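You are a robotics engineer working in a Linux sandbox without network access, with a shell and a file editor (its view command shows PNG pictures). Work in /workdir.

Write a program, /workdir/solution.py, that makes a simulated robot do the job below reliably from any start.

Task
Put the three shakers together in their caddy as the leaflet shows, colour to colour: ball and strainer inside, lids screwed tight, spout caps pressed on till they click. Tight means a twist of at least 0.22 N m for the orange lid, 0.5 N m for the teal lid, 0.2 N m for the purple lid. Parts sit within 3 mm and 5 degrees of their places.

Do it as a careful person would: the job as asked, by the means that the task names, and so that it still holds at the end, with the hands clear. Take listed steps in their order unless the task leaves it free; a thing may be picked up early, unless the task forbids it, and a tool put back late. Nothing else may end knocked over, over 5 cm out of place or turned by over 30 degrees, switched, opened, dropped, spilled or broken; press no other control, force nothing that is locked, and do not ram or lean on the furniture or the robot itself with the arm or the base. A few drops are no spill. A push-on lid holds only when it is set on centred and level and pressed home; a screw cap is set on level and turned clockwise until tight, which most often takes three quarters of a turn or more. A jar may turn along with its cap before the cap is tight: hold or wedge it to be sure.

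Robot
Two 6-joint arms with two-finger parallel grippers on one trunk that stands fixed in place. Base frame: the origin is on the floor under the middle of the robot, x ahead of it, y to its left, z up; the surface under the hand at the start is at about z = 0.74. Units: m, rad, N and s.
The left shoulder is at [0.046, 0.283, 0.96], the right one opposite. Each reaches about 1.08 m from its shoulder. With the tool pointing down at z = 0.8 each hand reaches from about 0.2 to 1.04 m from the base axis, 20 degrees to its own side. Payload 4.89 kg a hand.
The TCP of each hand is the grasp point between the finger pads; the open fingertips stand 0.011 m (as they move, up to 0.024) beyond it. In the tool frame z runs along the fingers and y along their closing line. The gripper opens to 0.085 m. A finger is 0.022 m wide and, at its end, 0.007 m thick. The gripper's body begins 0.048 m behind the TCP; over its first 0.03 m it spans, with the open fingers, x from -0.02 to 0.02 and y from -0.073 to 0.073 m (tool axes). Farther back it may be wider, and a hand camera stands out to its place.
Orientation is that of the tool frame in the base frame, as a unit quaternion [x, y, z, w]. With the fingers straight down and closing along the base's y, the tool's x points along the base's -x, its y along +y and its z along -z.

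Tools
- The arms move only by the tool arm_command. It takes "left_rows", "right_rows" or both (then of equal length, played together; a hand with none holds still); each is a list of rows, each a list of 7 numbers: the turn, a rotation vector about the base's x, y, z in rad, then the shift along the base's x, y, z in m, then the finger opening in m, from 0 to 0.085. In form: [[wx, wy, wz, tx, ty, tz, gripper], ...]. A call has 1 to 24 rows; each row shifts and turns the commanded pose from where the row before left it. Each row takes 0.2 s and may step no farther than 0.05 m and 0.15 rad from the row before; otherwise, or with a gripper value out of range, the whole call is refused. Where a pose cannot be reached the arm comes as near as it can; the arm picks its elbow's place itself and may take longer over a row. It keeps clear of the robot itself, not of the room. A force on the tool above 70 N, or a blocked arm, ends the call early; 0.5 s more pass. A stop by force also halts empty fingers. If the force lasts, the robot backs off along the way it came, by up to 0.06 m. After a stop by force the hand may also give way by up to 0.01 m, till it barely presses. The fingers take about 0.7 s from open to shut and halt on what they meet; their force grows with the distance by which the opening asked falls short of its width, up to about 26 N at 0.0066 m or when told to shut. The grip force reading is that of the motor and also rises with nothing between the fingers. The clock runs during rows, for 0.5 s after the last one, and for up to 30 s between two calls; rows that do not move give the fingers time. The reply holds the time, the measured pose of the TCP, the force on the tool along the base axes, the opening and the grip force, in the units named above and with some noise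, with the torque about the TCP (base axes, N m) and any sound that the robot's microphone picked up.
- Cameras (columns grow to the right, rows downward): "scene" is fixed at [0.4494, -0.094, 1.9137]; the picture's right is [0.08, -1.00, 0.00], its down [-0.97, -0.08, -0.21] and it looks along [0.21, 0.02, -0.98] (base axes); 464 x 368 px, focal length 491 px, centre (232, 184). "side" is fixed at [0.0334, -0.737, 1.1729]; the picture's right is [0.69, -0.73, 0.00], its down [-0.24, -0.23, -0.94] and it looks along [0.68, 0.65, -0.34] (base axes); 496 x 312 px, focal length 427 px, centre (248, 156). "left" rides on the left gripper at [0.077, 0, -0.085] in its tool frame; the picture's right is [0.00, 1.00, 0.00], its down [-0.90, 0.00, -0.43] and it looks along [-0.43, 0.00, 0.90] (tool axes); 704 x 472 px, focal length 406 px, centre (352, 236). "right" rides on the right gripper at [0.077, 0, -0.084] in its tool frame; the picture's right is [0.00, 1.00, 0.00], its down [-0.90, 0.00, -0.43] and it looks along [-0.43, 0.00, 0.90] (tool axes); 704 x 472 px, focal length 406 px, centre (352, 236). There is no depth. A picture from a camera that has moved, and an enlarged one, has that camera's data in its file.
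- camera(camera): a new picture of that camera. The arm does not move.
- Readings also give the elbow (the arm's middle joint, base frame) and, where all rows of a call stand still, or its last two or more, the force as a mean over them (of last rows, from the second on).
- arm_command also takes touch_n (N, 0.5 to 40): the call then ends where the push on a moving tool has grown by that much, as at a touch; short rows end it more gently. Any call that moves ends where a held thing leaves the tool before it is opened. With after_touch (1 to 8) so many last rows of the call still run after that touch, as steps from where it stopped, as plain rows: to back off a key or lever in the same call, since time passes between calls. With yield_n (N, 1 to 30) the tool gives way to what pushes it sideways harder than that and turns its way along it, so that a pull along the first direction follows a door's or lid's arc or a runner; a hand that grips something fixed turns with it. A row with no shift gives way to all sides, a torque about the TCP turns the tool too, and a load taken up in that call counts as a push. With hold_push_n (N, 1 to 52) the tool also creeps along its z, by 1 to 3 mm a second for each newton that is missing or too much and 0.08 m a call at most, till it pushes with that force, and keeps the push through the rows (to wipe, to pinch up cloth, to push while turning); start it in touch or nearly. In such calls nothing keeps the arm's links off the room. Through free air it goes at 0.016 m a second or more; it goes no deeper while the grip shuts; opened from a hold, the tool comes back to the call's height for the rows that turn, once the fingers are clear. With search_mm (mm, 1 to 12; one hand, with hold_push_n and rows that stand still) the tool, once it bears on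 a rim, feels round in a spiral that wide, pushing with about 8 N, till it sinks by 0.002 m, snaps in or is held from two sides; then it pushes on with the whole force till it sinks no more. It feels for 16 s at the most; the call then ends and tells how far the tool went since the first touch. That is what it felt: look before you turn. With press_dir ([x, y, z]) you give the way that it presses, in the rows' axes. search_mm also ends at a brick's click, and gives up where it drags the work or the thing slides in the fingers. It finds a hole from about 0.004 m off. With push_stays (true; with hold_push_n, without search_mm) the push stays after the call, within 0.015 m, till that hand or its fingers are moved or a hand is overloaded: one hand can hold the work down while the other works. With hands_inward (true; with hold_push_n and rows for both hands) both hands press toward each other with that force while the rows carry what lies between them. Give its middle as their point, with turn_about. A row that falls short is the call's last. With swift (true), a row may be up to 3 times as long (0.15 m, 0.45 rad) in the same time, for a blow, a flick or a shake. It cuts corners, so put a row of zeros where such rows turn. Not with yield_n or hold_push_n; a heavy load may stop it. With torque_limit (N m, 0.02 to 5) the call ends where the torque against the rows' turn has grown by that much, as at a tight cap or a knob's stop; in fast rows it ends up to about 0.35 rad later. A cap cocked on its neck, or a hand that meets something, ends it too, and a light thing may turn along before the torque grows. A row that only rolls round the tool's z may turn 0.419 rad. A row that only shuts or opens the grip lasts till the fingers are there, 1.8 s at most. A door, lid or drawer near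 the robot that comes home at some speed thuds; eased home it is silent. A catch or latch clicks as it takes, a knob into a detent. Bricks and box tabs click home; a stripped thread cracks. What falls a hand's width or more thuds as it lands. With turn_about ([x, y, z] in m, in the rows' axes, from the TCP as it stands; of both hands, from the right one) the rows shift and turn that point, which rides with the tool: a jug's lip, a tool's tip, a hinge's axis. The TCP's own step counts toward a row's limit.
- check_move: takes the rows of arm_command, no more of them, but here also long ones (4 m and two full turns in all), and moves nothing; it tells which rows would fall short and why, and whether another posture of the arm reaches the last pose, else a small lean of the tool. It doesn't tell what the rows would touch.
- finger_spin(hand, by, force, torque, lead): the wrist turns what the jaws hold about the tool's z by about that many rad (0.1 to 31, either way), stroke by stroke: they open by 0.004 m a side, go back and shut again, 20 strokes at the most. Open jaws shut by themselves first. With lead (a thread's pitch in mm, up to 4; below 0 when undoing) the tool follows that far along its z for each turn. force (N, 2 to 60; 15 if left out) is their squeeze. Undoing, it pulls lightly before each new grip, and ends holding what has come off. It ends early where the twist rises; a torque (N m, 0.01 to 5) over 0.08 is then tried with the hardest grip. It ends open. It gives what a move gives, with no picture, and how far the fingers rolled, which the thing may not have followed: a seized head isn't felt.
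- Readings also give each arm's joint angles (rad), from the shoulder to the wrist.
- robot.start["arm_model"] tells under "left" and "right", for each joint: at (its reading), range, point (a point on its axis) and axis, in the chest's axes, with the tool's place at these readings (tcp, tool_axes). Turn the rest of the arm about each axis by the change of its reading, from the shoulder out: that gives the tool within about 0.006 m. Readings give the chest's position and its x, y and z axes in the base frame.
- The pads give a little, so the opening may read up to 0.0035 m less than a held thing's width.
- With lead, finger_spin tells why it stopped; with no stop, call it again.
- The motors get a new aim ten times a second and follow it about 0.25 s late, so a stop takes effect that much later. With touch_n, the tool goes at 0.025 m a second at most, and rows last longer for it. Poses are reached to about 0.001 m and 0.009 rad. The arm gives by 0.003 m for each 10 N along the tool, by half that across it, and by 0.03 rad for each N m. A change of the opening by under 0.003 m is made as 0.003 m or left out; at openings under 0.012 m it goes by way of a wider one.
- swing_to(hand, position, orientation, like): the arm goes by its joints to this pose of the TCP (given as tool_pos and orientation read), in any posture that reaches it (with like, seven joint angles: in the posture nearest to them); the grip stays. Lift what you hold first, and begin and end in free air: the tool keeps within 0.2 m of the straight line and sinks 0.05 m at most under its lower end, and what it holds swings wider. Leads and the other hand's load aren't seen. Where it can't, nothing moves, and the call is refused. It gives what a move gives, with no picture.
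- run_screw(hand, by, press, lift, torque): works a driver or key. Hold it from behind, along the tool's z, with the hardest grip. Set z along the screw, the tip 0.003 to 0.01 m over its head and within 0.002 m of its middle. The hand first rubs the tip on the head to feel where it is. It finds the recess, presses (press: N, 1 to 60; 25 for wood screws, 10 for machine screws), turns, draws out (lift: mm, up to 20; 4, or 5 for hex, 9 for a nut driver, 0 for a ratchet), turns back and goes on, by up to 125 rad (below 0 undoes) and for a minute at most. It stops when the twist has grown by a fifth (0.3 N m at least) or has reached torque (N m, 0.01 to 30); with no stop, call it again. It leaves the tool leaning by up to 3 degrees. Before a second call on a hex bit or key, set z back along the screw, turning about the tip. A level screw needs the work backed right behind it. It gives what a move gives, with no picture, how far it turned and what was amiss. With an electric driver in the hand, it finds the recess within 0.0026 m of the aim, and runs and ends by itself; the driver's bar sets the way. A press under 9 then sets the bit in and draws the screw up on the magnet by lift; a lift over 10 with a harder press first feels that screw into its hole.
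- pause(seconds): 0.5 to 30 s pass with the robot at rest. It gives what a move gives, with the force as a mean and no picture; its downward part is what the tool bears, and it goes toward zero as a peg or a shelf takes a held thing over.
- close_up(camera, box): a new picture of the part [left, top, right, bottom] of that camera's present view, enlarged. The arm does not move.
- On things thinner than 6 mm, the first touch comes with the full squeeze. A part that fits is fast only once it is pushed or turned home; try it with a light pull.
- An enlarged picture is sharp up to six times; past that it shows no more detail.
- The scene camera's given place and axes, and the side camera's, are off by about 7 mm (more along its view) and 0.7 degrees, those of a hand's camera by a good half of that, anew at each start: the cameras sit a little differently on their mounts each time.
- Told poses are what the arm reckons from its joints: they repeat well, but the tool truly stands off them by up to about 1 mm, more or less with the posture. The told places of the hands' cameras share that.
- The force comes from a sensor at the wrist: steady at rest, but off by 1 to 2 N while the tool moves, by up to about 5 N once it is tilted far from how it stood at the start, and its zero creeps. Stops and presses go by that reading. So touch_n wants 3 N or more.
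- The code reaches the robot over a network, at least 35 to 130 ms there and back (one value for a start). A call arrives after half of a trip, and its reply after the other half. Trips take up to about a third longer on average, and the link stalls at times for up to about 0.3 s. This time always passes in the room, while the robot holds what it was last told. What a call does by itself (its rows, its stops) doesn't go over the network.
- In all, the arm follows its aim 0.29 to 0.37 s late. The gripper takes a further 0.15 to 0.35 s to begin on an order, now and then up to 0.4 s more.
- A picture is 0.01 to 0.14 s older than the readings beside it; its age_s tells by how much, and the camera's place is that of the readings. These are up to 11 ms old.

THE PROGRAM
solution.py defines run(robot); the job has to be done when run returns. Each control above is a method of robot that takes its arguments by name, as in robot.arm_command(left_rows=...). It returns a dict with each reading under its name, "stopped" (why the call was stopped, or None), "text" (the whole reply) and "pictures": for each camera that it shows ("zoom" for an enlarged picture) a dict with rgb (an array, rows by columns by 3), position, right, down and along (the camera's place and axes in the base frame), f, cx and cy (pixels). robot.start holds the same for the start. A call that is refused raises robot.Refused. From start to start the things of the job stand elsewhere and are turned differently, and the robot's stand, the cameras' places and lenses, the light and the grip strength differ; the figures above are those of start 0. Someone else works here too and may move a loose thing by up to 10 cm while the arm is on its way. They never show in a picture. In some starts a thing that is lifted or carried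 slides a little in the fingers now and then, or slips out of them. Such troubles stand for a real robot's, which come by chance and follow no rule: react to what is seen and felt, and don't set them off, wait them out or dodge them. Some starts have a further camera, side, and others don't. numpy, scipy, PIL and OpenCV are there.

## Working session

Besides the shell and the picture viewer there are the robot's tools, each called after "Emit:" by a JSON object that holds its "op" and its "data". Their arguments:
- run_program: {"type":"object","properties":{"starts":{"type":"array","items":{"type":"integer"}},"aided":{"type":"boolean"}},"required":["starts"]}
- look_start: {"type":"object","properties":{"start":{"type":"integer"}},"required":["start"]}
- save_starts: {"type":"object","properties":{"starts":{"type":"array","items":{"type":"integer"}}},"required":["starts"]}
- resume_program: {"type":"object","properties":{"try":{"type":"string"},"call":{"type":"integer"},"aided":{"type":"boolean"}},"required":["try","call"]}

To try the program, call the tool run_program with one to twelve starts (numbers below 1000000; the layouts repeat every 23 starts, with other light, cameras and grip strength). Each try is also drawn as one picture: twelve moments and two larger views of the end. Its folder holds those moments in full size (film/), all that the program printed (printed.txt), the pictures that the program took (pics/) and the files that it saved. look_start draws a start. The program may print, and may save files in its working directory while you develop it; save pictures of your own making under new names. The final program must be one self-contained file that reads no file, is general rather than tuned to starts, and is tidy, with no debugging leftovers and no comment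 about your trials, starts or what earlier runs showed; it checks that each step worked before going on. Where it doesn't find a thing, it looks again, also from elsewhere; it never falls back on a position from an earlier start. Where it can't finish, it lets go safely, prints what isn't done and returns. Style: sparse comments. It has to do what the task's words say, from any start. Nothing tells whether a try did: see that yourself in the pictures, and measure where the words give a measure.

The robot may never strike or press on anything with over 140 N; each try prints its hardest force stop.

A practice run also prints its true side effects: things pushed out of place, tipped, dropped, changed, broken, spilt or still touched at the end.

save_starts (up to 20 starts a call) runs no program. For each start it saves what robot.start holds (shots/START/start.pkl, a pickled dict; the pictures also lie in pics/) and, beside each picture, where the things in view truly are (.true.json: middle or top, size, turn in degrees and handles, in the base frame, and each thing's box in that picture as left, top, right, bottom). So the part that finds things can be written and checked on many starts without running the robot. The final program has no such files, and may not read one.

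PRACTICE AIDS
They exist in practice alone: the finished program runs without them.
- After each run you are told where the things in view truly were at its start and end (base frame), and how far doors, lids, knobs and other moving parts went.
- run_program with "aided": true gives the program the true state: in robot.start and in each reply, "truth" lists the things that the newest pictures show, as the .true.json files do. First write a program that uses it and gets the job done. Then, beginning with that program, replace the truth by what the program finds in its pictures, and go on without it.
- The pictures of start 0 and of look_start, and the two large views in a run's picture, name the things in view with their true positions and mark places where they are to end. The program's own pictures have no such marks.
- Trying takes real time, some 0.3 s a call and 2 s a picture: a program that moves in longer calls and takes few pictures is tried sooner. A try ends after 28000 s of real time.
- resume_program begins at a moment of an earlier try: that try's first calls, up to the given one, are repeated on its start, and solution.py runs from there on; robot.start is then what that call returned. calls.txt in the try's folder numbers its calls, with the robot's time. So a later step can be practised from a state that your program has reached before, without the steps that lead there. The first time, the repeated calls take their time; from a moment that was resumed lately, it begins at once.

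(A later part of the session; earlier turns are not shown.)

```bash
cd /workdir; cp -r src src_v5; wc -l src/*; cat runs/027_start50016/trace.txt | head -300
```

```text
  207 src/a_geometry.py
  486 src/b_vision.py
  165 src/c_motion.py
  197 src/d_watch.py
  475 src/e_job.py
 1530 total
   0    0.0 survey
   0    0.0   locate_caddy right
   3    5.8     -> view
  28   48.0   -> True
  28   48.0   mat T[ 0.61 -0.12  0.  ] z[0. 0. 1.] y[0. 1. 0.] leaflet T[ 0.7636 -0.1257  0.    ] z[0. 0. 1.] y[0.07 1.   0.  ] mounts [ 0.0024  0.0035  0.0008 -0.002  -0.0073 -0.0031] [-0.0001 -0.0005 -0.0045 -0.0022 -0.0058 -0.0035]
  28   48.0   <orange well [ 0.5962 -0.0253  0.7693] tilt 0.0 sh 0.00>
  28   48.0   <teal well [ 0.596  -0.1203  0.7693] tilt 0.0 sh 0.00>
  28   48.0   <purple well [ 0.5958 -0.2153  0.7693] tilt 0.0 sh 0.00>
  28   48.0   <teal lid [ 0.6919 -0.3114  0.7692] tilt 1.0 sh 0.85>
  28   48.0   <white strainer [ 0.7024 -0.0148  0.7586] tilt 0.7 sh 0.93>
  28   48.0   <white strainer [0.6327 0.3195 0.7544] tilt 16.4 sh 0.78>
  28   48.0   <white strainer [0.8476 0.1293 0.7515] tilt 0.6 sh 0.89>
  28   48.0   <orange lid [ 0.7454 -0.5537  0.766 ] tilt 9.9 sh 0.87>
  28   48.0   <orange cap [ 0.754  -0.4258  0.7557] tilt 27.7 sh 0.75>
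  28   48.0   <teal cap [ 0.5505 -0.3513  0.751 ] tilt 5.2 sh 0.88>
  28   48.0   <purple lid [ 0.4864 -0.5493  0.7676] tilt 11.1 sh 0.86>
  28   48.0   <purple cap [ 0.3488 -0.2234  0.7495] tilt 1.0 sh 0.87>
  28   48.0   <yellow ball [ 0.44   -0.3562  0.7549] tilt 0.0 sh 0.66>
  28   48.0   <yellow ball [ 0.4984 -0.3118  0.7577] tilt 0.0 sh 0.86>
  28   48.0   <yellow ball [ 0.491  -0.3769  0.7589] tilt 0.0 sh 0.87>
  28   48.0   <orange cup [ 0.4806 -0.0573  0.804 ] tilt 0.6 sh 0.81>
  28   48.0   <teal cup [0.3956 0.1356 0.7655] tilt 88.6 sh 0.85>
  28   48.0   <purple cup [0.4318 0.3594 0.7956] tilt 0.3 sh 0.75>
  28   48.0 add cup [orange, teal, purple]
  28   48.0   pick left <purple cup [0.4318 0.3594 0.7956] tilt 0.3 sh 0.75>
  28   48.0     study left <purple cup [0.4318 0.3594 0.7956] tilt 0.3 sh 0.75>
  32   59.1       id 2 <purple cup [0.4317 0.3594 0.7949] tilt 0.5 sh 0.65> lead 59
  32   59.1       = <purple cup [0.4317 0.3594 0.7949] tilt 0.5 sh 0.65>
  38   69.7     forget <purple cup [0.4317 0.3595 0.795 ] tilt 0.0 sh 0.65>
  39   71.5   aim left purple
  40   74.0        STOP stopped in row 8 (left hand): the held thing left the tool; the commanded pose is now the measured one
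  40   74.0        HEARD : thud stopped in row 8 (left hand): the held thin
  40   74.0     !!! the left arm stopped in row 8 (left hand): the held thing left the tool; the commanded pose is now the measured one
  41   75.2 add cup [orange, teal, purple]
  41   75.2   confirm right orange cup
  44   81.5     id 1 <orange cup [ 0.5963 -0.0248  0.8033] tilt 10.9 sh 0.13> lead -41
  46   83.6     id 2 <orange cup [ 0.5954 -0.0263  0.7986] tilt 29.2 sh 0.07> lead -96
  48   87.4     id 3 <orange cup [ 0.5967 -0.0246  0.8158] tilt 24.7 sh 0.04> lead -150
  48   87.4     -> False
  48   87.4   confirm right teal cup
  50   90.3     id 1 <teal cup [ 0.596  -0.1197  0.8081] tilt 7.3 sh 0.04> lead -54
  52   92.8     id 2 <teal cup [ 0.5967 -0.1203  0.8153] tilt 22.9 sh 0.05> lead -97
  54   96.7     id 3 <teal cup [ 0.5962 -0.1205  0.8162] tilt 23.0 sh 0.05> lead -147
  54   96.7     -> False
  54   96.7   confirm right purple cup
  56   99.5     id 1 <purple cup [ 0.5958 -0.2154  0.81  ] tilt 6.7 sh 0.03> lead -55
  58  101.7     id 2 <purple cup [ 0.5957 -0.2156  0.8058] tilt 18.7 sh 0.08> lead -93
  60  105.6     id 3 <purple cup [ 0.5956 -0.2153  0.8153] tilt 26.9 sh 0.05> lead -154
  60  105.6     -> False
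  64  114.0   pick left <orange cup [ 0.4806 -0.0573  0.804 ] tilt 0.6 sh 0.81>
  64  114.0     study left <orange cup [ 0.4806 -0.0573  0.804 ] tilt 0.6 sh 0.81>
  68  122.1       id 2 <orange cup [ 0.4814 -0.0583  0.8029] tilt 0.2 sh 0.79> lead 99
  68  122.1       = <orange cup [ 0.4814 -0.0583  0.8029] tilt 0.2 sh 0.79>
  74  133.6     forget <orange cup [ 0.4811 -0.0582  0.8029] tilt 0.0 sh 0.79>
  75  135.4   aim left orange
  77  139.1     examine left view
  77  139.1       -> <orange cup [ 0.6311 -0.0248  0.8694] tilt 0.6 sh 0.78>
  77  139.1     track view orange <orange cup [ 0.6311 -0.0248  0.8694] tilt 0.6 sh 0.78>
  77  139.1       -> True
  77  139.1     -> True
  77  139.1   lower left orange
  79  144.8        STOP stopped in row 14 (left hand): the force on the tool changed by as much as was asked; the commanded pose now l
  79  144.8     -> True
  81  147.7   confirm left orange cup
  84  150.7     id 1 <orange cup [ 0.5962 -0.0255  0.8095] tilt 0.1 sh 0.81> lead 49
  84  150.7     -> True
  84  150.7   -> True
  84  150.7 add cup [teal, purple]
  84  150.7   pick left <purple cup [0.5583 0.4505 0.7661] tilt 89.6 sh 0.82>
  84  150.7     study left <purple cup [0.5583 0.4505 0.7661] tilt 89.6 sh 0.82>
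  88  158.2       id 2 <purple cup [0.5583 0.4509 0.7652] tilt 89.3 sh 0.77> lead 68
  88  158.2       = <purple cup [0.5583 0.4509 0.7652] tilt 89.3 sh 0.77>
  94  173.1     forget <purple cup [0.558  0.451  0.7651] tilt 89.3 sh 0.77>
  95  174.9   set_down left
  99  186.6        STOP stopped in row 8 (left hand): the force on the tool changed by as much as was asked; the commanded pose now li
 101  189.7   -> True
 101  189.7 add cup [teal, purple]
 101  189.7   pick left <purple cup [0.4009 0.3007 0.7966] tilt 0.0 sh 0.00>
 101  189.7     study left <purple cup [0.4009 0.3007 0.7966] tilt 0.0 sh 0.00>
 106  197.3       id 2 <purple cup [0.4013 0.3049 0.7951] tilt 0.3 sh 0.74> lead 83
 106  197.3       = <purple cup [0.4013 0.3049 0.7951] tilt 0.3 sh 0.74>
 112  208.3     forget <purple cup [0.4015 0.3051 0.7951] tilt 0.0 sh 0.74>
 113  210.0   aim left purple
 114  213.8        STOP stopped in row 13 (left hand): the held thing left the tool; the commanded pose is now the measured one
 114  213.8        HEARD : thud stopped in row 13 (left hand): the held thi
 114  213.8     !!! the left arm stopped in row 13 (left hand): the held thing left the tool; the commanded pose is now the measured one
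 115  215.1 add cup [teal, purple]
 115  215.1   confirm right teal cup
 118  221.9     id 1 <teal cup [ 0.5961 -0.1193  0.8093] tilt 6.5 sh 0.04> lead -53
 120  224.1     id 2 <teal cup [ 0.5948 -0.1185  0.8092] tilt 21.1 sh 0.07> lead -97
 122  228.3     id 3 <teal cup [ 0.5966 -0.1202  0.8223] tilt 30.8 sh 0.05> lead -146
 122  228.3     -> False
 122  228.3   confirm right purple cup
 124  231.3     id 1 <purple cup [ 0.5957 -0.2148  0.8077] tilt 7.5 sh 0.02> lead -57
 126  233.5     id 2 <purple cup [ 0.5956 -0.2143  0.8214] tilt 27.8 sh 0.03> lead -100
 128  237.4     id 3 <purple cup [ 0.5973 -0.2136  0.8228] tilt 28.9 sh 0.06> lead -143
 128  237.4     -> False
 132  246.8   pick left <purple cup [0.5432 0.2387 0.7746] tilt 88.9 sh 0.78>
 132  246.8     study left <purple cup [0.5432 0.2387 0.7746] tilt 88.9 sh 0.78>
 136  254.0       id 2 <purple cup [0.5431 0.2391 0.7738] tilt 88.6 sh 0.76> lead 69
 136  254.0       = <purple cup [0.5431 0.2391 0.7738] tilt 88.6 sh 0.76>
 142  265.8     forget <purple cup [0.5431 0.2389 0.7739] tilt 89.0 sh 0.76>
 143  267.5   set_down left
 147  278.8        STOP stopped in row 9 (left hand): the force on the tool changed by as much as was asked; the commanded pose now li
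 149  281.6   -> True
 149  281.6 add cup [teal, purple]
 149  281.6   pick left <purple cup [0.4016 0.3011 0.7951] tilt 0.0 sh 0.00>
 149  281.6     study left <purple cup [0.4016 0.3011 0.7951] tilt 0.0 sh 0.00>
 154  291.1       id 2 <purple cup [0.4013 0.3016 0.795 ] tilt 0.4 sh 0.67> lead 64
 154  291.1       = <purple cup [0.4013 0.3016 0.795 ] tilt 0.4 sh 0.67>
 160  302.0     forget <purple cup [0.4012 0.3017 0.7951] tilt 0.0 sh 0.67>
 161  303.8   aim left purple
 164  311.4     examine left view
 164  311.4       -> <purple cup [ 0.6312 -0.2145  0.8628] tilt 0.3 sh 0.77>
 164  311.4     track view purple <purple cup [ 0.6312 -0.2145  0.8628] tilt 0.3 sh 0.77>
 164  311.4       -> True
 164  311.4     -> True
 164  311.4   lower left purple
 166  317.1        STOP stopped in row 14 (left hand): the force on the tool changed by as much as was asked; the commanded pose now l
 166  317.1     -> True
 168  320.0   confirm left purple cup
 171  322.7     id 1 <purple cup [ 0.5959 -0.2149  0.8091] tilt 0.2 sh 0.78> lead 45
 171  322.7     -> True
 171  322.7   -> True
 171  322.7 add cup [teal]
 171  322.7   pick left <teal cup [0.3956 0.1356 0.7655] tilt 88.6 sh 0.85>
 171  322.7     study left <teal cup [0.3956 0.1356 0.7655] tilt 88.6 sh 0.85>
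 175  329.8       id 2 <teal cup [0.3958 0.1354 0.7656] tilt 88.5 sh 0.80> lead 84
 175  329.8       = <teal cup [0.3958 0.1354 0.7656] tilt 88.5 sh 0.80>
 181  342.2     forget <teal cup [0.3957 0.1354 0.7658] tilt 88.6 sh 0.80>
 182  343.9   set_down left
 186  355.9        STOP stopped in row 9 (left hand): the force on the tool changed by as much as was asked; the commanded pose now li
 188  358.8   -> True
 188  358.8 add cup [teal]
 188  358.8   pick left <teal cup [0.3404 0.0916 0.7938] tilt 0.0 sh 0.00>
 188  358.8     study left <teal cup [0.3404 0.0916 0.7938] tilt 0.0 sh 0.00>
 193  368.0       id 2 <teal cup [0.3417 0.0919 0.7952] tilt 0.1 sh 0.67> lead 65
 193  368.0       = <teal cup [0.3417 0.0919 0.7952] tilt 0.1 sh 0.67>
 199  378.7     forget <teal cup [0.3416 0.0921 0.7952] tilt 0.0 sh 0.67>
 200  380.4   aim left teal
 202  385.4     examine left view
 202  385.4       -> <teal cup [ 0.6268 -0.1373  0.87  ] tilt 0.6 sh 0.80>
 202  385.4     track view teal <teal cup [ 0.6268 -0.1373  0.87  ] tilt 0.6 sh 0.80>
 202  385.4       -> True
 202  385.4     -> True
 202  385.4   lower left teal
 204  391.2        STOP stopped in row 14 (left hand): the force on the tool changed by as much as was asked; the commanded pose now l
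 204  391.2     -> True
 206  394.0   confirm left teal cup
 209  397.4     id 1 <teal cup [ 0.5966 -0.1201  0.8095] tilt 0.1 sh 0.73> lead 39
 209  397.4     -> True
 209  397.4   -> True
 209  397.4 add ball [orange, teal, purple]
 209  397.4   pick right <yellow ball [ 0.44   -0.3562  0.7549] tilt 0.0 sh 0.66>
 209  397.4     study right <yellow ball [ 0.44   -0.3562  0.7549] tilt 0.0 sh 0.66>
 214  409.6       id 2 <yellow ball [ 0.4402 -0.3564  0.7546] tilt 0.0 sh 0.81> lead 27
 214  409.6       = <yellow ball [ 0.4402 -0.3564  0.7546] tilt 0.0 sh 0.81>
 220  421.5     forget <yellow ball [ 0.4401 -0.3563  0.7547] tilt 0.0 sh 0.81>
 221  423.3   aim right orange
 223  428.0     examine right view
 223  428.0       -> <yellow ball [ 0.6308 -0.0256  0.9086] tilt 0.1 sh 0.81>
 223  428.0     track view orange <yellow ball [ 0.6308 -0.0256  0.9086] tilt 0.1 sh 0.81>
 223  428.0       -> True
 223  428.0     -> True
 223  428.0   lower right orange
 225  431.4     -> True
 226  432.7      HEARD : thud
 227  434.3   confirm right orange ball
 230  437.4     -> True
 230  437.4   -> True
 230  437.4 add ball [teal, purple]
 230  437.4   pick right <yellow ball [ 0.4943 -0.3137  0.7628] tilt 0.0 sh 0.86>
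 230  437.4     study right <yellow ball [ 0.4943 -0.3137  0.7628] tilt 0.0 sh 0.86>
 234  446.3       id 2 <yellow ball [ 0.4944 -0.3134  0.7624] tilt 0.0 sh 0.88> lead 32
 234  446.3       = <yellow ball [ 0.4944 -0.3134  0.7624] tilt 0.0 sh 0.88>
 240  460.6     forget <yellow ball [ 0.4942 -0.3134  0.7625] tilt 0.0 sh 0.88>
 241  462.3   aim right teal
 243  466.0     examine right view
 243  466.0       -> <yellow ball [ 0.6314 -0.1206  0.9079] tilt 0.1 sh 0.82>
 243  466.0     track view teal <yellow ball [ 0.6314 -0.1206  0.9079] tilt 0.1 sh 0.82>
 243  466.0       -> True
 243  466.0     -> True
 243  466.0   lower right teal
 245  469.5     -> True
 246  470.8      HEARD : thud
 247  472.3   confirm right teal ball
 250  475.5     -> True
 250  475.5   -> True
 250  475.5 add ball [purple]
 250  475.5   pick right <yellow ball [ 0.4881 -0.3773  0.7625] tilt 0.0 sh 0.87>
 250  475.5     study right <yellow ball [ 0.4881 -0.3773  0.7625] tilt 0.0 sh 0.87>
 254  483.5       id 2 <yellow ball [ 0.4886 -0.3771  0.7622] tilt 0.0 sh 0.88> lead 32
 254  483.5       = <yellow ball [ 0.4886 -0.3771  0.7622] tilt 0.0 sh 0.88>
 260  495.7     forget <yellow ball [ 0.4885 -0.3772  0.7622] tilt 0.0 sh 0.88>
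 261  497.5   aim right purple
 263  501.0     examine right view
 263  501.0       -> <yellow ball [ 0.6304 -0.2142  0.9096] tilt 0.4 sh 0.79>
 263  501.0     track view purple <yellow ball [ 0.6304 -0.2142  0.9096] tilt 0.4 sh 0.79>
 263  501.0       -> True
 263  501.0     -> True
 263  501.0   lower right purple
 265  504.5     -> True
 266  505.8      HEARD : thud
 267  507.3   confirm right purple ball
 270  510.5     -> True
 270  510.5   -> True
 270  510.5 add strainer [orange, teal, purple]
 270  510.5   pick left <white strainer [ 0.7024 -0.0148  0.7586] tilt 0.7 sh 0.93>
 270  510.5     study left <white strainer [ 0.7024 -0.0148  0.7586] tilt 0.7 sh 0.93>
 275  525.6       id 2 <white strainer [ 0.7043 -0.0144  0.7586] tilt 0.1 sh 0.88> lead 102
 275  525.6       = <white strainer [ 0.7043 -0.0144  0.7586] tilt 0.1 sh 0.88>
 281  536.9     forget <white strainer [ 0.7043 -0.0142  0.7586] tilt 0.0 sh 0.88>
 282  538.6   aim left purple
 284  542.4     examine left view
 284  542.4       -> <white strainer [ 0.6293 -0.2145  0.9062] tilt 1.8 sh 0.66>
 284  542.4     track view purple <white strainer [ 0.6293 -0.2145  0.9062] tilt 1.8 sh 0.66>
 284  542.4       -> True
 284  542.4     -> True
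 284  542.4   lower left purple
 286  546.7        STOP stopped in row 7 (left hand): the force on the tool changed by as much as was asked; the commanded pose now li
 286  546.7     -> True
 288  549.5   confirm left purple strainer
 291  552.6     id 1 <white strainer [ 0.5962 -0.2156  0.8673] tilt 1.2 sh 0.73> lead 43
 291  552.6     -> True
 291  552.6   -> True
 291  552.6 add strainer [orange, teal]
 291  552.6   pick left <white strainer [0.6327 0.3195 0.7544] tilt 16.4 sh 0.78>
 291  552.6     study left <white strainer [0.6327 0.3195 0.7544] tilt 16.4 sh 0.78>
 295  561.7       id 2 <white strainer [0.6324 0.3187 0.7566] tilt 17.6 sh 0.85> lead 94
 295  561.7       = <white strainer [0.6324 0.3187 0.7566] tilt 17.6 sh 0.85>
 301  571.9     forget <white strainer [0.6323 0.3186 0.7568] tilt 17.7 sh 0.85>
 302  573.7   aim left teal
 304  579.3     examine left view
 304  579.3       -> <white strainer [ 0.6307 -0.1193  0.9051] tilt 0.3 sh 0.73>
 304  579.3     track view teal <white strainer [ 0.6307 -0.1193  0.9051] tilt 0.3 sh 0.73>
 304  579.3       -> True
 304  579.3     -> True
 304  579.3   lower left teal
 306  583.7        STOP stopped in row 7 (left hand): the force on the tool changed by as much as was asked; the commanded pose now li
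 306  583.7     -> True
 308  586.6   confirm left teal strainer
 311  589.9     id 1 <white strainer [ 0.5973 -0.1211  0.8675] tilt 1.0 sh 0.77> lead 48
 311  589.9     -> True
 311  589.9   -> True
 311  589.9 add strainer [orange]
 311  589.9   pick left <white strainer [0.8476 0.1293 0.7515] tilt 0.6 sh 0.89>
 311  589.9     study left <white strainer [0.8476 0.1293 0.7515] tilt 0.6 sh 0.89>
 315  598.9       id 2 <white strainer [0.8499 0.1306 0.7505] tilt 0.5 sh 0.89> lead 109
 315  598.9       = <white strainer [0.8499 0.1306 0.7505] tilt 0.5 sh 0.89>
 321  612.1     forget <white strainer [0.8497 0.1307 0.7508] tilt 0.0 sh 0.89>
 322  613.9   aim left orange
 323  618.4        STOP stopped in row 18 (left hand): the held thing left the tool; the commanded pose is now the measured one
 323  618.4     !!! the left arm stopped in row 18 (left hand): the held thing left the tool; the commanded pose is now the measured one
 324  619.5 add strainer [orange]
 324  619.5   confirm right orange strainer
 327  627.9     id 1 <white strainer [ 0.5939 -0.0258  0.8664] tilt 0.3 sh 0.43> lead -1
 329  630.1     id 2 <white strainer [ 0.5948 -0.026   0.8652] tilt 0.6 sh 0.41> lead -9
 331  634.3     id 3 <white strainer [ 0.5947 -0.026   0.8653] tilt 0.7 sh 0.41> lead -16
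 331  634.3     -> False
 333  637.4   pick left <white strainer [ 0.6592 -0.0173  0.7563] tilt 154.4 sh 0.72>
 333  637.4     study left <white strainer [ 0.6592 -0.0173  0.7563] tilt 154.4 sh 0.72>
 339  654.5       id 2 <white strainer [ 0.6561 -0.0209  0.7598] tilt 150.6 sh 0.67> lead 28
 339  654.5       = <white strainer [ 0.6561 -0.0209  0.7598] tilt 150.6 sh 0.67>
 339  654.5     nudge left <white strainer [ 0.6561 -0.0209  0.7598] tilt 150.6 sh 0.67>
 345  671.9     !!! there is no room to grasp the white strainer
 345  671.9 add strainer [orange]
 345  671.9   pick right <white strainer [ 0.6561 -0.0209  0.7598] tilt 150.6 sh 0.67>
 345  671.9     study right <white strainer [ 0.6561 -0.0209  0.7598] tilt 150.6 sh 0.67>
 350  686.8       id 2 <white strainer [ 0.6552 -0.0206  0.7599] tilt 150.7 sh 0.67> lead 24
 350  686.8       = <white strainer [ 0.6552 -0.0206  0.7599] tilt 150.7 sh 0.67>
 350  686.8     nudge right <white strainer [ 0.6552 -0.0206  0.7599] tilt 150.7 sh 0.67>
 356  704.2     !!! there is no room to grasp the white strainer
 356  704.2 add strainer [orange]
 356  704.2   pick right <white strainer [ 0.6552 -0.0206  0.7599] tilt 150.7 sh 0.67>
 356  704.2     study right <white strainer [ 0.6552 -0.0206  0.7599] tilt 150.7 sh 0.67>
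 361  715.0       id 2 <white strainer [ 0.6552 -0.0208  0.7598] tilt 151.1 sh 0.65> lead 21
 361  715.0       = <white strainer [ 0.6552 -0.0208  0.7598] tilt 151.1 sh 0.65>
 361  715.0     nudge right <white strainer [ 0.6552 -0.0208  0.7598] tilt 151.1 sh 0.65>
 367  731.1     !!! there is no room to grasp the white strainer
 367  731.1 add strainer [orange]
 367  731.1   pick right <white strainer [ 0.6552 -0.0208  0.7598] tilt 151.1 sh 0.65>
 367  731.1     study right <white strainer [ 0.6552 -0.0208  0.7598] tilt 151.1 sh 0.65>
 372  742.0       id 2 <white strainer [ 0.6553 -0.021   0.7597] tilt 151.1 sh 0.62> lead 18
 372  742.0       = <white strainer [ 0.6553 -0.021   0.7597] tilt 151.1 sh 0.62>
 372  742.0     nudge right <white strainer [ 0.6552 -0.021   0.7597] tilt 151.1 sh 0.62>
 378  759.6     !!! there is no room to grasp the white strainer
 378  759.6 add strainer [orange]
 378  759.6   pick right <white strainer [ 0.6552 -0.021   0.7597] tilt 151.1 sh 0.62>
 378  759.6     study right <white strainer [ 0.6552 -0.021   0.7597] tilt 151.1 sh 0.62>
 383  770.5       id 2 <white strainer [ 0.6553 -0.0207  0.7599] tilt 150.9 sh 0.65> lead 22
 383  770.5       = <white strainer [ 0.6553 -0.0207  0.7599] tilt 150.9 sh 0.65>
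 383  770.5     nudge right <white strainer [ 0.6553 -0.0208  0.7599] tilt 150.9 sh 0.65>
 389  788.5     !!! there is no room to grasp the white strainer
 389  788.5 add strainer [orange]
 389  788.5   pick right <white strainer [ 0.6553 -0.0208  0.7599] tilt 150.9 sh 0.65>
 389  788.5     study right <white strainer [ 0.6553 -0.0208  0.7599] tilt 150.9 sh 0.65>
 394  799.4       id 2 <white strainer [ 0.6551 -0.0205  0.7601] tilt 151.0 sh 0.64> lead 21
 394  799.4       = <white strainer [ 0.6551 -0.0205  0.7601] tilt 151.0 sh 0.64>
 394  799.4     nudge right <white strainer [ 0.6551 -0.0204  0.7601] tilt 151.0 sh 0.64>
 400  815.0     !!! there is no room to grasp the white strainer
```

```bash
cd /workdir; cat src/e_job.py
```

```text
# ---------------------------------------------------------------- handling

# Ways to hold a part: its width there, the middle of that stretch along its axis, how far past that middle the
# fingertips may go, how far they pass the axis, the largest angle between tool and axis (degrees), and a cost.
GRIPS = {
    'cup': [(0.053, 0, -0.023, 0.012, 180, 0), (0.052, 0, -0.034, 0.006, 180, 0.4), (0.053, 0, 0.005, 0.01, 180, 0.6)],
    'ball': [(0.0296, 0, 0.009, 0.009, 50, 0), (0.0296, 0, 0.005, 0.005, 50, 0.4)],
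    'strainer': [(0.0127, 0.005, 0.004, 0.004, 30, 0), (0.053, -0.002, 0.01, 0.007, 180, 0.6), (0.053, -0.002, 0.006, 0.004, 180, 0.9)],
    'lid': [(0.0606, -0.007, 0.0085, 0.009, 180, 0), (0.0606, -0.007, 0.004, 0.005, 180, 0.4)],
    'cap': [(0.0255, 0, 0.0055, 0.006, 180, 0), (0.0255, 0, 0.0055, 0.002, 180, 0.2), (0.0255, 0, 0.003, 0.002, 180, 0.5)]}
STRAIGHT, LEANS = np.radians(22), np.radians([-58, 45])
TOPPLE = {'cup': 0.03, 'ball': np.pi, 'strainer': 0.85, 'lid': 0.85, 'cap': 0.3}
SLUMP = {'cup': np.pi / 2, 'ball': 0, 'strainer': 2.6, 'lid': 2.58, 'cap': np.pi / 2}
HOVER = 0.07


def upright(R, held, p):
    """The tool pose, nearest to the axes R, that has the held thing upright at p."""
    R = frame(np.zeros(3), R @ held.axis)[:3, :3].T @ R
    return pose(R, p - R @ held.p)


def about(T, p, angles):
    """T turned about the vertical through p."""
    return pose(turn(np.multiply.outer(angles, UP)), p) @ shifted(T, -p)


def crowding(gap):
    return np.where(gap > 0.001, 40 * np.clip(0.015 - gap, 0, None) + 400 * np.clip(0.005 - gap, 0, None), np.inf)


class Handler(Watcher):
    """Picks parts up however they lie, and stands them upright if need be."""

    def plan_grasp(self, arm, thing, near=None, at=None):
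        """The best grasp of the thing, were it at that pose: cost, tool pose, opening and width.
        With near, only grasps that are turned about like that tool pose count."""
        room, thing = self.room(arm, [thing]), thing if at is None else thing.at(at)
        base = frame(thing.p, thing.axis)
        leans = np.radians([0, *(k * a for a in (10, 20, 30, 40, 50, 60, 75, 90, 105, 120, 135, 150, 165) for k in (1, -1)), 180])
        lean, heading = combinations(leans, np.radians(np.arange(0, 360, 10)) + np.arctan2(*thing.axis[1::-1]))
        R = base[:3, :3] @ pointing(heading, lean)
        slope = angle(R[:, :, 2], -UP)
        tilt = np.maximum(lean - LEANS[1], LEANS[0] - lean).clip(0)
        again = (tilt + np.where(tilt < TOPPLE[thing.kind], 3, 5.5)) * (abs(lean) > STRAIGHT) * (thing.kind != 'ball')
        outward = np.arctan2(*(thing.p - arm.base)[1::-1])
        effort = again + 1.2 * np.minimum(abs(lean), 1) + 0.4 * slope + 0.15 * angle(R[:, :, 1], turn(outward * UP) @ LEFT)
        allowed = (slope < 1.08) & (True if near is None else (R * near[:3, :3]).sum((1, 2)) > 2.85)
        best = np.inf, None, None, None
        for (width, middle, past, over, steepest, extra), (play, tight) in itertools.product(GRIPS[thing.kind], ((0.016, 0), (0.007, 0.4))):
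            order = np.argsort(effort)
            order = order[(allowed & (abs(lean) <= np.radians(steepest) + 1e-6))[order]]
            for i in np.array_split(order, 1 + len(order) // 40):
                if not len(i) or effort[i[0]] + extra + tight > best[0]:
                    break
                along = middle + np.where(abs(lean[i]) < 1.6, 1, -1) * (over * abs(np.cos(lean[i])) + 0.011 * abs(np.sin(lean[i])) - past)
                T = pose(R[i], thing.p + np.outer(along, thing.axis) + (over - fingertip(width)) * R[i, :, 2])
                coming = np.array([shifted(T, -back * R[i, :, 2]) for back in (0, 0.02, 0.045, HOVER)])
                going = np.array([shifted(T, up * UP) for up in (0, 0.03, 0.06)])
                gap = np.minimum(self.gaps(arm, coming, room, width + play).min(0), self.gaps(arm, going, room, width).min(0))
                cost = effort[i] + extra + tight + crowding(gap) + 3 * np.clip(0.25 - arm.inverse(T)[1], 0, None)
                if cost.min() < best[0]:
                    best = cost.min(), T[cost.argmin()], width + play, width
        return best

    def nudge(self, arm, thing):
        """Rolls or drags a hemmed-in thing toward more room, under the shut fingertips."""
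        ways = directions(90, 12) if thing.tilt < 0.8 else [k * unit(np.cross(UP, thing.axis)) for k in (1, -1)]
        way = min(ways, key=lambda way: sum(min(self.plan_grasp(arm, thing, at=shifted(thing.T, by * way))[0], 30) for by in (0.025, 0.05)))
        along, back, heading, lean = combinations([0, -0.03, 0.03] if thing.kind == 'cup' else [0], [0.4, 0.2, 0],
                                                  np.radians(np.arange(0, 360, 15)), np.radians(np.arange(-60, 61, 15)))
        R, reach = pointing(heading, lean), 0.009 if thing.kind in ('lid', 'strainer') else thing.shape.radius
        top = thing.p + UP * thing.shape.below(-thing.axis) + np.outer(along, thing.axis * [1, 1, 0]) - np.outer(back * reach, way)
        T = pose(R, top - fingertip(0) * R[:, :, 2] - 0.01 * np.sign(lean)[:, None] * R[:, :, 0])
        strokes = np.outer(0.02 + 0.05 * back, way)
        poses = np.array([shifted(T, d) for d in (0.015 * UP - 0.05 * R[:, :, 2], 0.015 * UP, -0.004 * UP, strokes)])
        cost = crowding(self.gaps(arm, poses, self.room(arm, [thing]), 0).min(0)) + abs(lean) + 10 * abs(along) - 3 * back
        if cost.min() < np.inf:
            i = cost.argmin()
            self.grip(arm, 0)
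            self.travel(arm, poses[0, i])
            self.move(arm, poses[1, i])
            if self.feel(arm, shifted(T[i], -0.006 * UP), 3, 0.015):
                self.command(arm, np.tile([0, 0, 0, *strokes[i] / 24], (24, 1)), hold_push_n=3, press_dir=[0, 0, -1])
                thing.T = shifted(thing.T, strokes[i] / 2)
            self.move(arm, shifted(arm.at, 0.015 * UP), 0.04)
            self.withdraw(arm, 0.05)

    def pick(self, arm, thing):
        views = self.study(arm, thing)
        self.refine(views, thing)
        _, T, opening, width = self.plan_grasp(arm, thing)
        if T is None:
            if self.plan_grasp(self.other(arm), thing)[1] is None:
                self.nudge(arm, thing)
            raise Trouble(f'there is no room to grasp the {thing}')
        self.grip(arm, opening)
        self.travel(arm, shifted(T, -HOVER * T[:3, 2]))
        view = self.photo(arm)
        self.notice(view)
        if thing not in self.loose or not self.refine([*views, view], thing):
            raise Trouble(f'the {thing} has moved')
        _, T, opening, width = self.plan_grasp(arm, thing, T)
        if T is None:
            raise Trouble(f'there is no room to grasp the {thing}')
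        self.grip(arm, opening)
        self.move(arm, shifted(T, -(HOVER - 0.015) * T[:3, 2]))
        if self.feel(arm, T, 6) and norm(arm.at[:3, 3] - T[:3, 3]) > 0.003:
            self.withdraw(arm)
            raise Trouble(f'the fingers met something on their way to the {thing}')
        self.grip(arm, 0)
        if not -0.012 < arm.width - width < 0.004:
            self.grip(arm, opening)
            self.withdraw(arm)
            raise Trouble(f'the fingers missed the {thing}')
        self.forget(thing)
        local = np.linalg.inv(arm.at) @ thing.T
        arm.held = thing.at(frame(local[:3, 3] * [1, 0, 1], unit(local[:3, 2] * [1, 0, 1])))
        self.move(arm, [shifted(arm.at, up * UP) for up in (0.01, 0.06)], np.array([0.04, 0.1]))

    def release(self, arm, play=0.012):
        arm.held = None
        self.grip(arm, arm.width + play)
        self.withdraw(arm, 0.05)

    def set_down(self, arm):
        """Sets the held thing on a free spot: upright if the hand can lean that far, else ready to be stood up."""
        held, room = arm.held, self.room(arm)
        lean = np.arctan2(-held.axis[0], -held.axis[2])
        stances = [(abs(tilt), tilt) for tilt in (lean - np.clip(lean, *(LEANS * k)) for k in (1, 0.85, 0.6)) if abs(tilt) < TOPPLE[held.kind]]
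        stances += [(3, tilt) for tilt in SLUMP[held.kind] * np.array([1, -1])] + [(6, lean)]
        places = [(x, y, MAT) for x in (-0.07, 0.06) for y in (-0.36, -0.28, -0.21, 0.21, 0.28, 0.36)]
        places += [(x, y, TABLE) for x in (-0.21, -0.27) for y in np.linspace(-0.42, 0.42, 9)]
        places = mapped(self.mat, np.array(places))
        free = Room(furniture(None, None)[0], [solid for thing in self.things for solid in thing.solids()], (np.zeros((1, 3)), 0))
        space = free.clearance(places[:, None] + 0.04 * UP, np.zeros(1)) - np.hypot(held.shape.radius, held.shape.half)
        places, space, options = places[space > 0.01], space[space > 0.01], []
        remote = norm(places - arm.at[:3, 3]) + 15 * np.clip(0.06 - space, 0, None) + ~self.other(arm).reaches(places + 0.08 * UP)
        hand = hand_balls(arm.width)
        for effort, tilt in stances:
            R = pointing(np.radians(np.arange(0, 360, 20)), np.array((lean - tilt + np.pi) % (2 * np.pi) - np.pi))
            tips = (hand[:, 3] - (hand[:, :3] - held.p) @ R[0, 2]).max()
            T = pose(R, places[:, None] + UP * max(held.shape.below(R[0] @ held.axis), min(tips, 0.03) + 0.001) - R @ held.p).reshape(-1, 4, 4)
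            leaving = np.array([T, shifted(T, -0.05 * T[:, :3, 2])])
            gap = np.minimum(self.gaps(arm, leaving, room, arm.width + 0.014).min(0), self.gaps(arm, shifted(T, 0.04 * UP), room, arm.width, True))
            cost = effort + crowding(gap) + 3 * np.clip(0.3 - arm.inverse(T)[1], 0, None)
            cost += np.repeat(remote, len(R))
            options += [(cost[i], effort, T[i]) for i in np.argsort(cost)[:30] if cost[i] < np.inf]
        best = np.inf, None, None
        for cost, effort, T in sorted(options, key=lambda option: option[0]):
            if cost < best[0] and effort > 2:
                cost += min(self.plan_grasp(arm, held, at=T @ held.T)[0], 9) - 4
            if cost < best[0]:
                best = cost, effort, T
        _, effort, T = best
        if T is None:
            raise Trouble(f'there is no room to set the {held} down')
        self.travel(arm, shifted(T, 0.04 * UP))
        self.move(arm, shifted(T, 0.015 * UP))
        self.feel(arm, shifted(T, -0.012 * UP), 3.5, 0.012)
        thing = held.at(arm.at @ held.T)
        if effort < 2:
            thing.T = pose(p=thing.p + UP * (held.shape.half - held.shape.below(thing.axis)))
        self.loose.append(thing)
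        self.release(arm, 0.014)


# ---------------------------------------------------------------- the job

# Heights of each part's middle over that of its well: where it begins to enter, where it first rests, and its place.
HEIGHTS = {'cup': (0.07, 0.04, 0.04), 'ball': (0.109, 0.109, 0.004), 'strainer': (0.106, 0.098, 0.098),
           'lid': (0.12, 0.112, 0.1055), 'cap': (0.137, 0.125, 0.124)}
TIGHT = {'orange': 0.22, 'teal': 0.5, 'purple': 0.2}
STEPS = ('cup', 'ball', 'strainer', 'lid', 'twist', 'cap', 'click')


class Job(Handler):
    def seat(self, colour, kind, stage):
        """Where the part's middle belongs at this stage, centred on what carries it."""
        shaker = self.shakers[colour]
        under = shaker[{'cup': 'well', 'cap': 'lid'}.get(kind, 'cup')]
        return np.r_[under.p[:2], shaker['well'].p[2] + HEIGHTS[kind][stage]]

    def targets(self, arm, thing, colours):
        """Those of the shakers that the thing belongs to and that the arm can bring it to."""
        above = {'cup': 0.03, 'ball': 0, 'strainer': 0.012}.get(thing.kind, 0) * UP
        return [colour for colour in colours if (thing.kind in PLAIN or thing.colour == colour)
                and arm.reaches(self.seat(colour, thing.kind, 1) + above)]

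    def hands(self, colour):
        """The arm that works on a shaker from above, and the other."""
        over = self.shakers[colour]['well'].p + (HEIGHTS['lid'][0] + 0.02) * UP
        return (self.right, self.left) if self.right.reaches(over) else (self.left, self.right)

    def fetch(self, kind, colours):
        """Picks up the handiest loose part of the kind, and gives the arm that holds it."""
        options = [(self.plan_grasp(arm, thing)[0] + 2 * max(0, arm.side * (self.mat[1, 3] - thing.p[1]))
                    + thing.failures + 5 * (not self.targets(arm, thing, colours)), arm, thing)
                   for thing in self.loose if thing.kind == kind and (kind in PLAIN or thing.colour in colours) for arm in self.arms]
        if not options:
            return None
        _, arm, thing = min(options, key=lambda option: (option[0], option[2].failures, norm(option[2].p - option[1].base)))
        thing.failures += 1
        self.pick(arm, thing)
        return arm

    def aim(self, arm, colour):
        """Carries the held part over its shaker, and measures both in one picture."""
        held, shaker = arm.held, self.shakers[colour]
        entry, rest = (self.seat(colour, held.kind, stage) for stage in (0, 1))
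        headings = np.radians(np.arange(-120, 121, 15))
        T = about(upright(pointing(0., 0.), held, rest), rest, headings)
        over = shifted(T, entry - rest + 0.03 * UP - 0.035 * unit(T[:, :3, 0] * [1, 1, 0]))
        leaving = np.array([T, shifted(T, -0.05 * T[:, :3, 2])])
        gap = np.minimum(self.gaps(arm, leaving, self.room(arm, list(shaker.values())), arm.width + 0.012).min(0),
                         self.gaps(arm, over, self.room(arm), arm.width, True))
        cost = crowding(gap) + 0.3 * abs(headings)
        if cost.min() == np.inf:
            raise Trouble(f'there is no room to put the {held} in')
        self.travel(arm, over[cost.argmin()])
        view = self.photo(arm)
        thing = self.examine(arm, view)
        if thing.tilt > STRAIGHT:
            raise Trouble(f'the {held} has turned in the fingers')
        if self.track(view, colour, thing):
            return True
        self.locate_caddy(arm)
        return False

    def lower(self, arm, colour):
        """Lowers the held part into its place, and tells whether it got there."""
        held = arm.held
        entry, rest = (self.seat(colour, held.kind, stage) for stage in (0, 1))
        self.move(arm, [upright(arm.at[:3, :3], held, entry + up * UP) for up in (0.025, 0.012, 0.004)], np.array([0.06, 0.05, 0.03]))
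        if held.kind == 'ball':
            tips = arm.at[2, 3] - fingertip(arm.width)
            self.move(arm, shifted(arm.at, UP * (self.shakers[colour]['cup'].p[2] + SHAPES['cup'].half + 0.004 - tips)), 0.03)
            return True
        self.feel(arm, shifted(arm.at, UP * (rest[2] - entry[2] - 0.008)), 4, 0.015)
        overhang = fingertip(arm.width) - held.p[2] - held.shape.half if held.kind == 'cap' else 0
        if self.clicked or (arm.at @ held.T)[2, 3] < rest[2] + 0.003 + np.clip(overhang, 0, 0.006):
            return True
        self.move(arm, upright(arm.at[:3, :3], held, entry + 0.025 * UP), 0.05)
        return False

    def press(self, arm, force):
        """Presses straight down in small steps until a click or the force is reached, and eases off again."""
        before = arm.force[2]
        for _ in range(14):
            if self.clicked or arm.force[2] - before > force or self.command(arm, [[0, 0, 0, 0, 0, -0.0015]])['stopped']:
                break
        self.command(arm, [[0, 0, 0, 0, 0, 0.00045 * np.clip(arm.force[2] - before, 0, 40)]])

    def confirm(self, arm, colour, kind):
        """Looks whether a part of the kind sits in its place. One that is found askew counts as loose again."""
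        shaker, views = self.shakers[colour], []
        shaker.pop(kind, None)
        part = Thing(kind, PLAIN.get(kind, colour), np.eye(4))
        ways = [(0.27, 0, 3)] if kind == 'ball' else [(0.21, heading, 70 if kind in ('lid', 'cap') else 40) for heading in (0, 40, -40)]
        for view in self.looks(arm, self.seat(colour, kind, 2), ways):
            self.mind_caddy(view)
            views.append(view)
            low, high = (self.seat(colour, kind, stage) for stage in (2, 1))
            if kind == 'ball':
                part.T = pose(p=low)
                floor = low + 0.013 * np.array(directions(90, 12) + directions(30, 6))
                seated = view.read(view.mask('yellow'), view.pixels(floor)).mean() > 0.15
            else:
                trials = [part.at(frame((low + high) / 2 + up * UP, axis)) for up in (0, 0.008) for axis in (UP, *directions(14, 4))]
                part = identify(views, trials[:1 if len(views) == 1 else None], self.besides(), SEATED)
                level = part.tilt * max(part.shape.radius, part.shape.half) < 0.0025
                seen = part.share > 0.45 and view.shows_knob(part) if kind == 'strainer' else part.share > 0.5
                seated = seen and level and norm((part.p - low)[:2]) < 0.003 and low[2] - 0.0025 < part.p[2] < high[2] + 0.0025
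            if seated:
                part.T = pose(p=[*(low if kind in PLAIN else part.p)[:2], np.clip(part.p[2], low[2], high[2])])
                shaker[kind] = part
                self.loose = [thing for thing in self.loose if norm(thing.p - part.p) > 0.03 and not (thing.like(part) and kind not in PLAIN)]
                return True
        if part.share > 0.6 and all(norm(thing.p - part.p) > 0.02 for thing in self.loose):
            self.loose.append(part)
        return False

    def add(self, kind, colours):
        """Puts one part of the kind into one of these shakers, or brings it nearer to that. False if none is to be found."""
        self.recover()
        if any(part[0] == kind for part in self.missing()):
            if any([self.confirm(self.hands(colour)[0], colour, kind) for colour in colours]):
                return True
        self.search()
        self.clicked = False
        arm = self.fetch(kind, colours)
        if arm is None:
            self.absent = set()
            return False
        held = arm.held
        targets = self.targets(arm, held, colours)
        if not targets or angle(held.axis, -UP) > STRAIGHT + 0.1 or kind == 'strainer' and arm.width > 0.02:
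            self.set_down(arm)
            return True
        colour = max(targets, key=lambda one: norm(self.shakers[one]['well'].p - arm.base))
        if not any(self.aim(arm, colour) and self.lower(arm, colour) for _ in range(4)):
            raise Trouble(f'the {held} does not go in')
        if kind == 'cap':
            self.press(arm, 24)
        self.release(arm, 0.009 if kind == 'ball' else 0.012)
        self.last_seen = arm.at[:3, 3]
        self.shakers[colour].pop('click', None)
        if kind == 'cap' and self.clicked:
            self.shakers[colour]['click'] = True
        if not self.confirm(arm, colour, kind):
            raise Trouble(f'the {held} does not sit in its place')
        return True

    def centre(self, arm, colour, view):
        """Measures the lid between the open fingers and sets the hand on its axis."""
        lid, cup = (self.shakers[colour][kind] for kind in ('lid', 'cup'))
        trial = lid.at(lid.T)
        if fit([view], [trial], (0.002, 0.002, 0.004, 0.02, 0.02, 0.02), self.besides(lid)) < 0.28:
            raise Trouble(f'the {lid} is not where it should be')
        lid.T, cup.T = pose(p=trial.p), pose(p=[*trial.p[:2], cup.p[2]])
        return pose(pointing(np.arctan2(-arm.at[0, 1], arm.at[1, 1]), 0.), lid.p + 0.004 * UP)

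    def roll(self, arm, by, **options):
        count = 1 + int(abs(by) / 0.4)
        return self.command(arm, np.tile([0, 0, by / count, 0, 0, 0], (count, 1)), **options)

    def run_down(self, arm, colour):
        """Turns the lid clockwise in long strokes until it is down, or the cup turns along. Ends open round the lid."""
        lid, limit = self.shakers[colour]['lid'], arm.limits[5, 1] - 0.1
        self.grip(arm, 0.071)
        self.travel(arm, pose(pointing(0., 0.), lid.p + 0.06 * UP))
        if self.feel(arm, self.centre(arm, colour, self.photo(arm)), 6):
            raise Trouble(f'the fingers met something on their way to the {lid}')
        for _ in range(4):
            if lid.p[2] < self.seat(colour, 'lid', 2)[2] + 0.0008:
                break
            self.roll(arm, arm.inverse(arm.at[None])[0][0, 5] * -arm.side + limit)
            self.move(arm, self.centre(arm, colour, self.photo(arm)))
            self.grip(arm, 0)
            stopped = self.roll(arm, -2 * limit, hold_push_n=5, torque_limit=0.3)['stopped']
            self.grip(arm, 0.071)
            self.centre(arm, colour, self.photo(arm))
            if stopped:
                break
        self.roll(arm, arm.inverse(np.array([arm.at, pose(pointing(0., 0.), arm.at[:3, 3])]))[0][:, 5] @ [-arm.side, arm.side])

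    def hold_cup(self, arm, colour):
        """Takes hold of the cup from the front, under the other hand."""
        shaker = self.shakers[colour]
        heading, lean = combinations(np.radians(np.arange(-30, 31, 5)), np.radians([48, 52, 56]))
        R = pointing(heading + np.arctan2(*shaker['well'].T[1::-1, 0]), lean)
        T = pose(R, shaker['cup'].p + 0.005 * UP - 0.008 * R[:, :, 2])
        coming = np.array([shifted(T, -back * R[:, :, 2]) for back in (0, 0.03, 0.06, 0.09)])
        cost = crowding(self.gaps(arm, coming, self.room(arm, list(shaker.values())), 0.067).min(0)) + abs(heading) - 2 * lean
        if cost.min() == np.inf:
            raise Trouble(f'there is no room to hold the {colour} cup')
        self.grip(arm, 0.067)
        self.travel(arm, coming[3, cost.argmin()])
        before = shaker['cup'].p
        if not self.track(self.photo(arm), colour) or self.feel(arm, shifted(T[cost.argmin()], shaker['cup'].p - before), 6):
            raise Trouble(f'the way to the {colour} cup is not free')
        self.grip(arm, 0)

    def twist(self, arm, colour):
        """Turns the lid in small steps against the held cup, and gives the highest twist."""
        wanted, most = TIGHT[colour] + 0.38, 0
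        for _ in range(12):
            self.roll(arm, 0.45 - np.arctan2(-arm.at[0, 1], arm.at[1, 1]))
            self.move(arm, self.centre(arm, colour, self.photo(arm)))
            idle = arm.moment[2]
            self.grip(arm, 0)
            while most < wanted and np.arctan2(-arm.at[0, 1], arm.at[1, 1]) > -0.45:
                self.check(arm, self.roll(arm, -np.clip((wanted - most) / 14, 0.015, 0.04))['stopped'])
                most = max(most, arm.moment[2] - idle)
            self.roll(arm, 0.03 * most)
            self.grip(arm, 0.071)
            if most > TIGHT[colour] + 0.2:
                break
        return most

    def tighten(self, colour):
        (top, side), lid = self.hands(colour), self.shakers[colour]['lid']
        if lid.p[2] > self.seat(colour, 'lid', 2)[2] + 0.002:
            self.run_down(top, colour)
            self.withdraw(top)
        try:
            self.hold_cup(side, colour)
            self.grip(top, 0.071)
            self.travel(top, pose(pointing(0., 0.), lid.p + 0.06 * UP), alone=False)
            try:
                if self.feel(top, self.centre(top, colour, self.photo(top)), 6):
                    raise Trouble(f'the fingers met something on their way to the {lid}')
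                twist = self.twist(top, colour)
            finally:
                self.grip(top, 0.071)
                self.withdraw(top)
                self.park(top)
        finally:
            self.grip(side, 0.067)
            self.withdraw(side, 0.09)
        for view in self.looks(side, lid.p, [(0.21, 0, 70)]):
            self.centre(side, colour, view)
        if twist < TIGHT[colour] + 0.1 or lid.p[2] > self.seat(colour, 'lid', 2)[2] + 0.0025:
            raise Trouble(f'the {lid} is not down and tight')
        self.shakers[colour]['twist'] = twist

    def click(self, colour):
        """Presses a cap home with the shut fingertips."""
        arm, cap = self.hands(colour)[0], self.shakers[colour]['cap']
        top = pose(pointing(0., 0.), cap.p + UP * (cap.shape.half + fingertip(0)))
        self.grip(arm, 0)
        self.travel(arm, shifted(top, 0.02 * UP))
        self.clicked = False
        if self.feel(arm, shifted(top, -0.006 * UP), 4, 0.015):
            self.press(arm, 32)
        self.withdraw(arm, 0.04)
        if not (self.confirm(arm, colour, 'cap') and self.clicked):
            raise Trouble(f'the {cap} has not clicked')
        self.shakers[colour]['click'] = True

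    def recover(self):
        """Sets down what a hand still holds, straight below if it gets nowhere else. A cap that has clicked on stays."""
        for arm in self.arms:
            if arm.held:
                self.command(arm, np.zeros((2, 6)))
                if arm.width < 0.006:
                    self.last_seen, arm.held = arm.at[:3, 3], None
                elif self.clicked and arm.held.kind == 'cap':
                    self.release(arm)
                elif arm.held.failures:
                    self.feel(arm, shifted(arm.at, UP * (TABLE - arm.lowest(arm.at))), 3.5)
                    self.last_seen = arm.at[:3, 3]
                    self.release(arm)
                else:
                    arm.held.failures += 1
                    self.rise(arm, np.clip(OVERHEAD + 0.03 - arm.lowest(arm.at), 0, 0.06))
                    self.set_down(arm)

    def attempt(self, action, *arguments):
        """Runs a step. If it fails in any way, says why and empties the hands."""
        try:
            return action(*arguments)
        except Exception as trouble:
            print(trouble)
            if action != self.recover:
                self.attempt(self.recover)

    def work(self):
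        for k, step in enumerate(STEPS):
            self.absent, misses = set(), 0
            for n in range(18 if step in PARTS else 6):
                colours = [colour for colour, shaker in self.shakers.items() if step not in shaker and all(x in shaker for x in STEPS[:k])]
                if not colours or misses == 2:
                    break
                if step not in PARTS:
                    self.attempt(self.tighten if step == 'twist' else self.click, colours[n % len(colours)])
                else:
                    misses += self.attempt(self.add, step, colours) is False

    def finish(self):
        self.attempt(self.recover)
        for arm in self.arms:
            self.attempt(self.park, arm)
        for colour in COLOURS:
            undone = [step for step in STEPS if step not in self.shakers.get(colour, ())]
            print(f'{colour} shaker:', 'not done: ' + ', '.join(undone) if undone else f'done, lid tight at {self.shakers[colour]["twist"]:.2f} N m')


def run(robot):
    job = Job(robot)
    if job.attempt(job.survey) or job.attempt(job.survey):
        job.work()
    job.finish()
```

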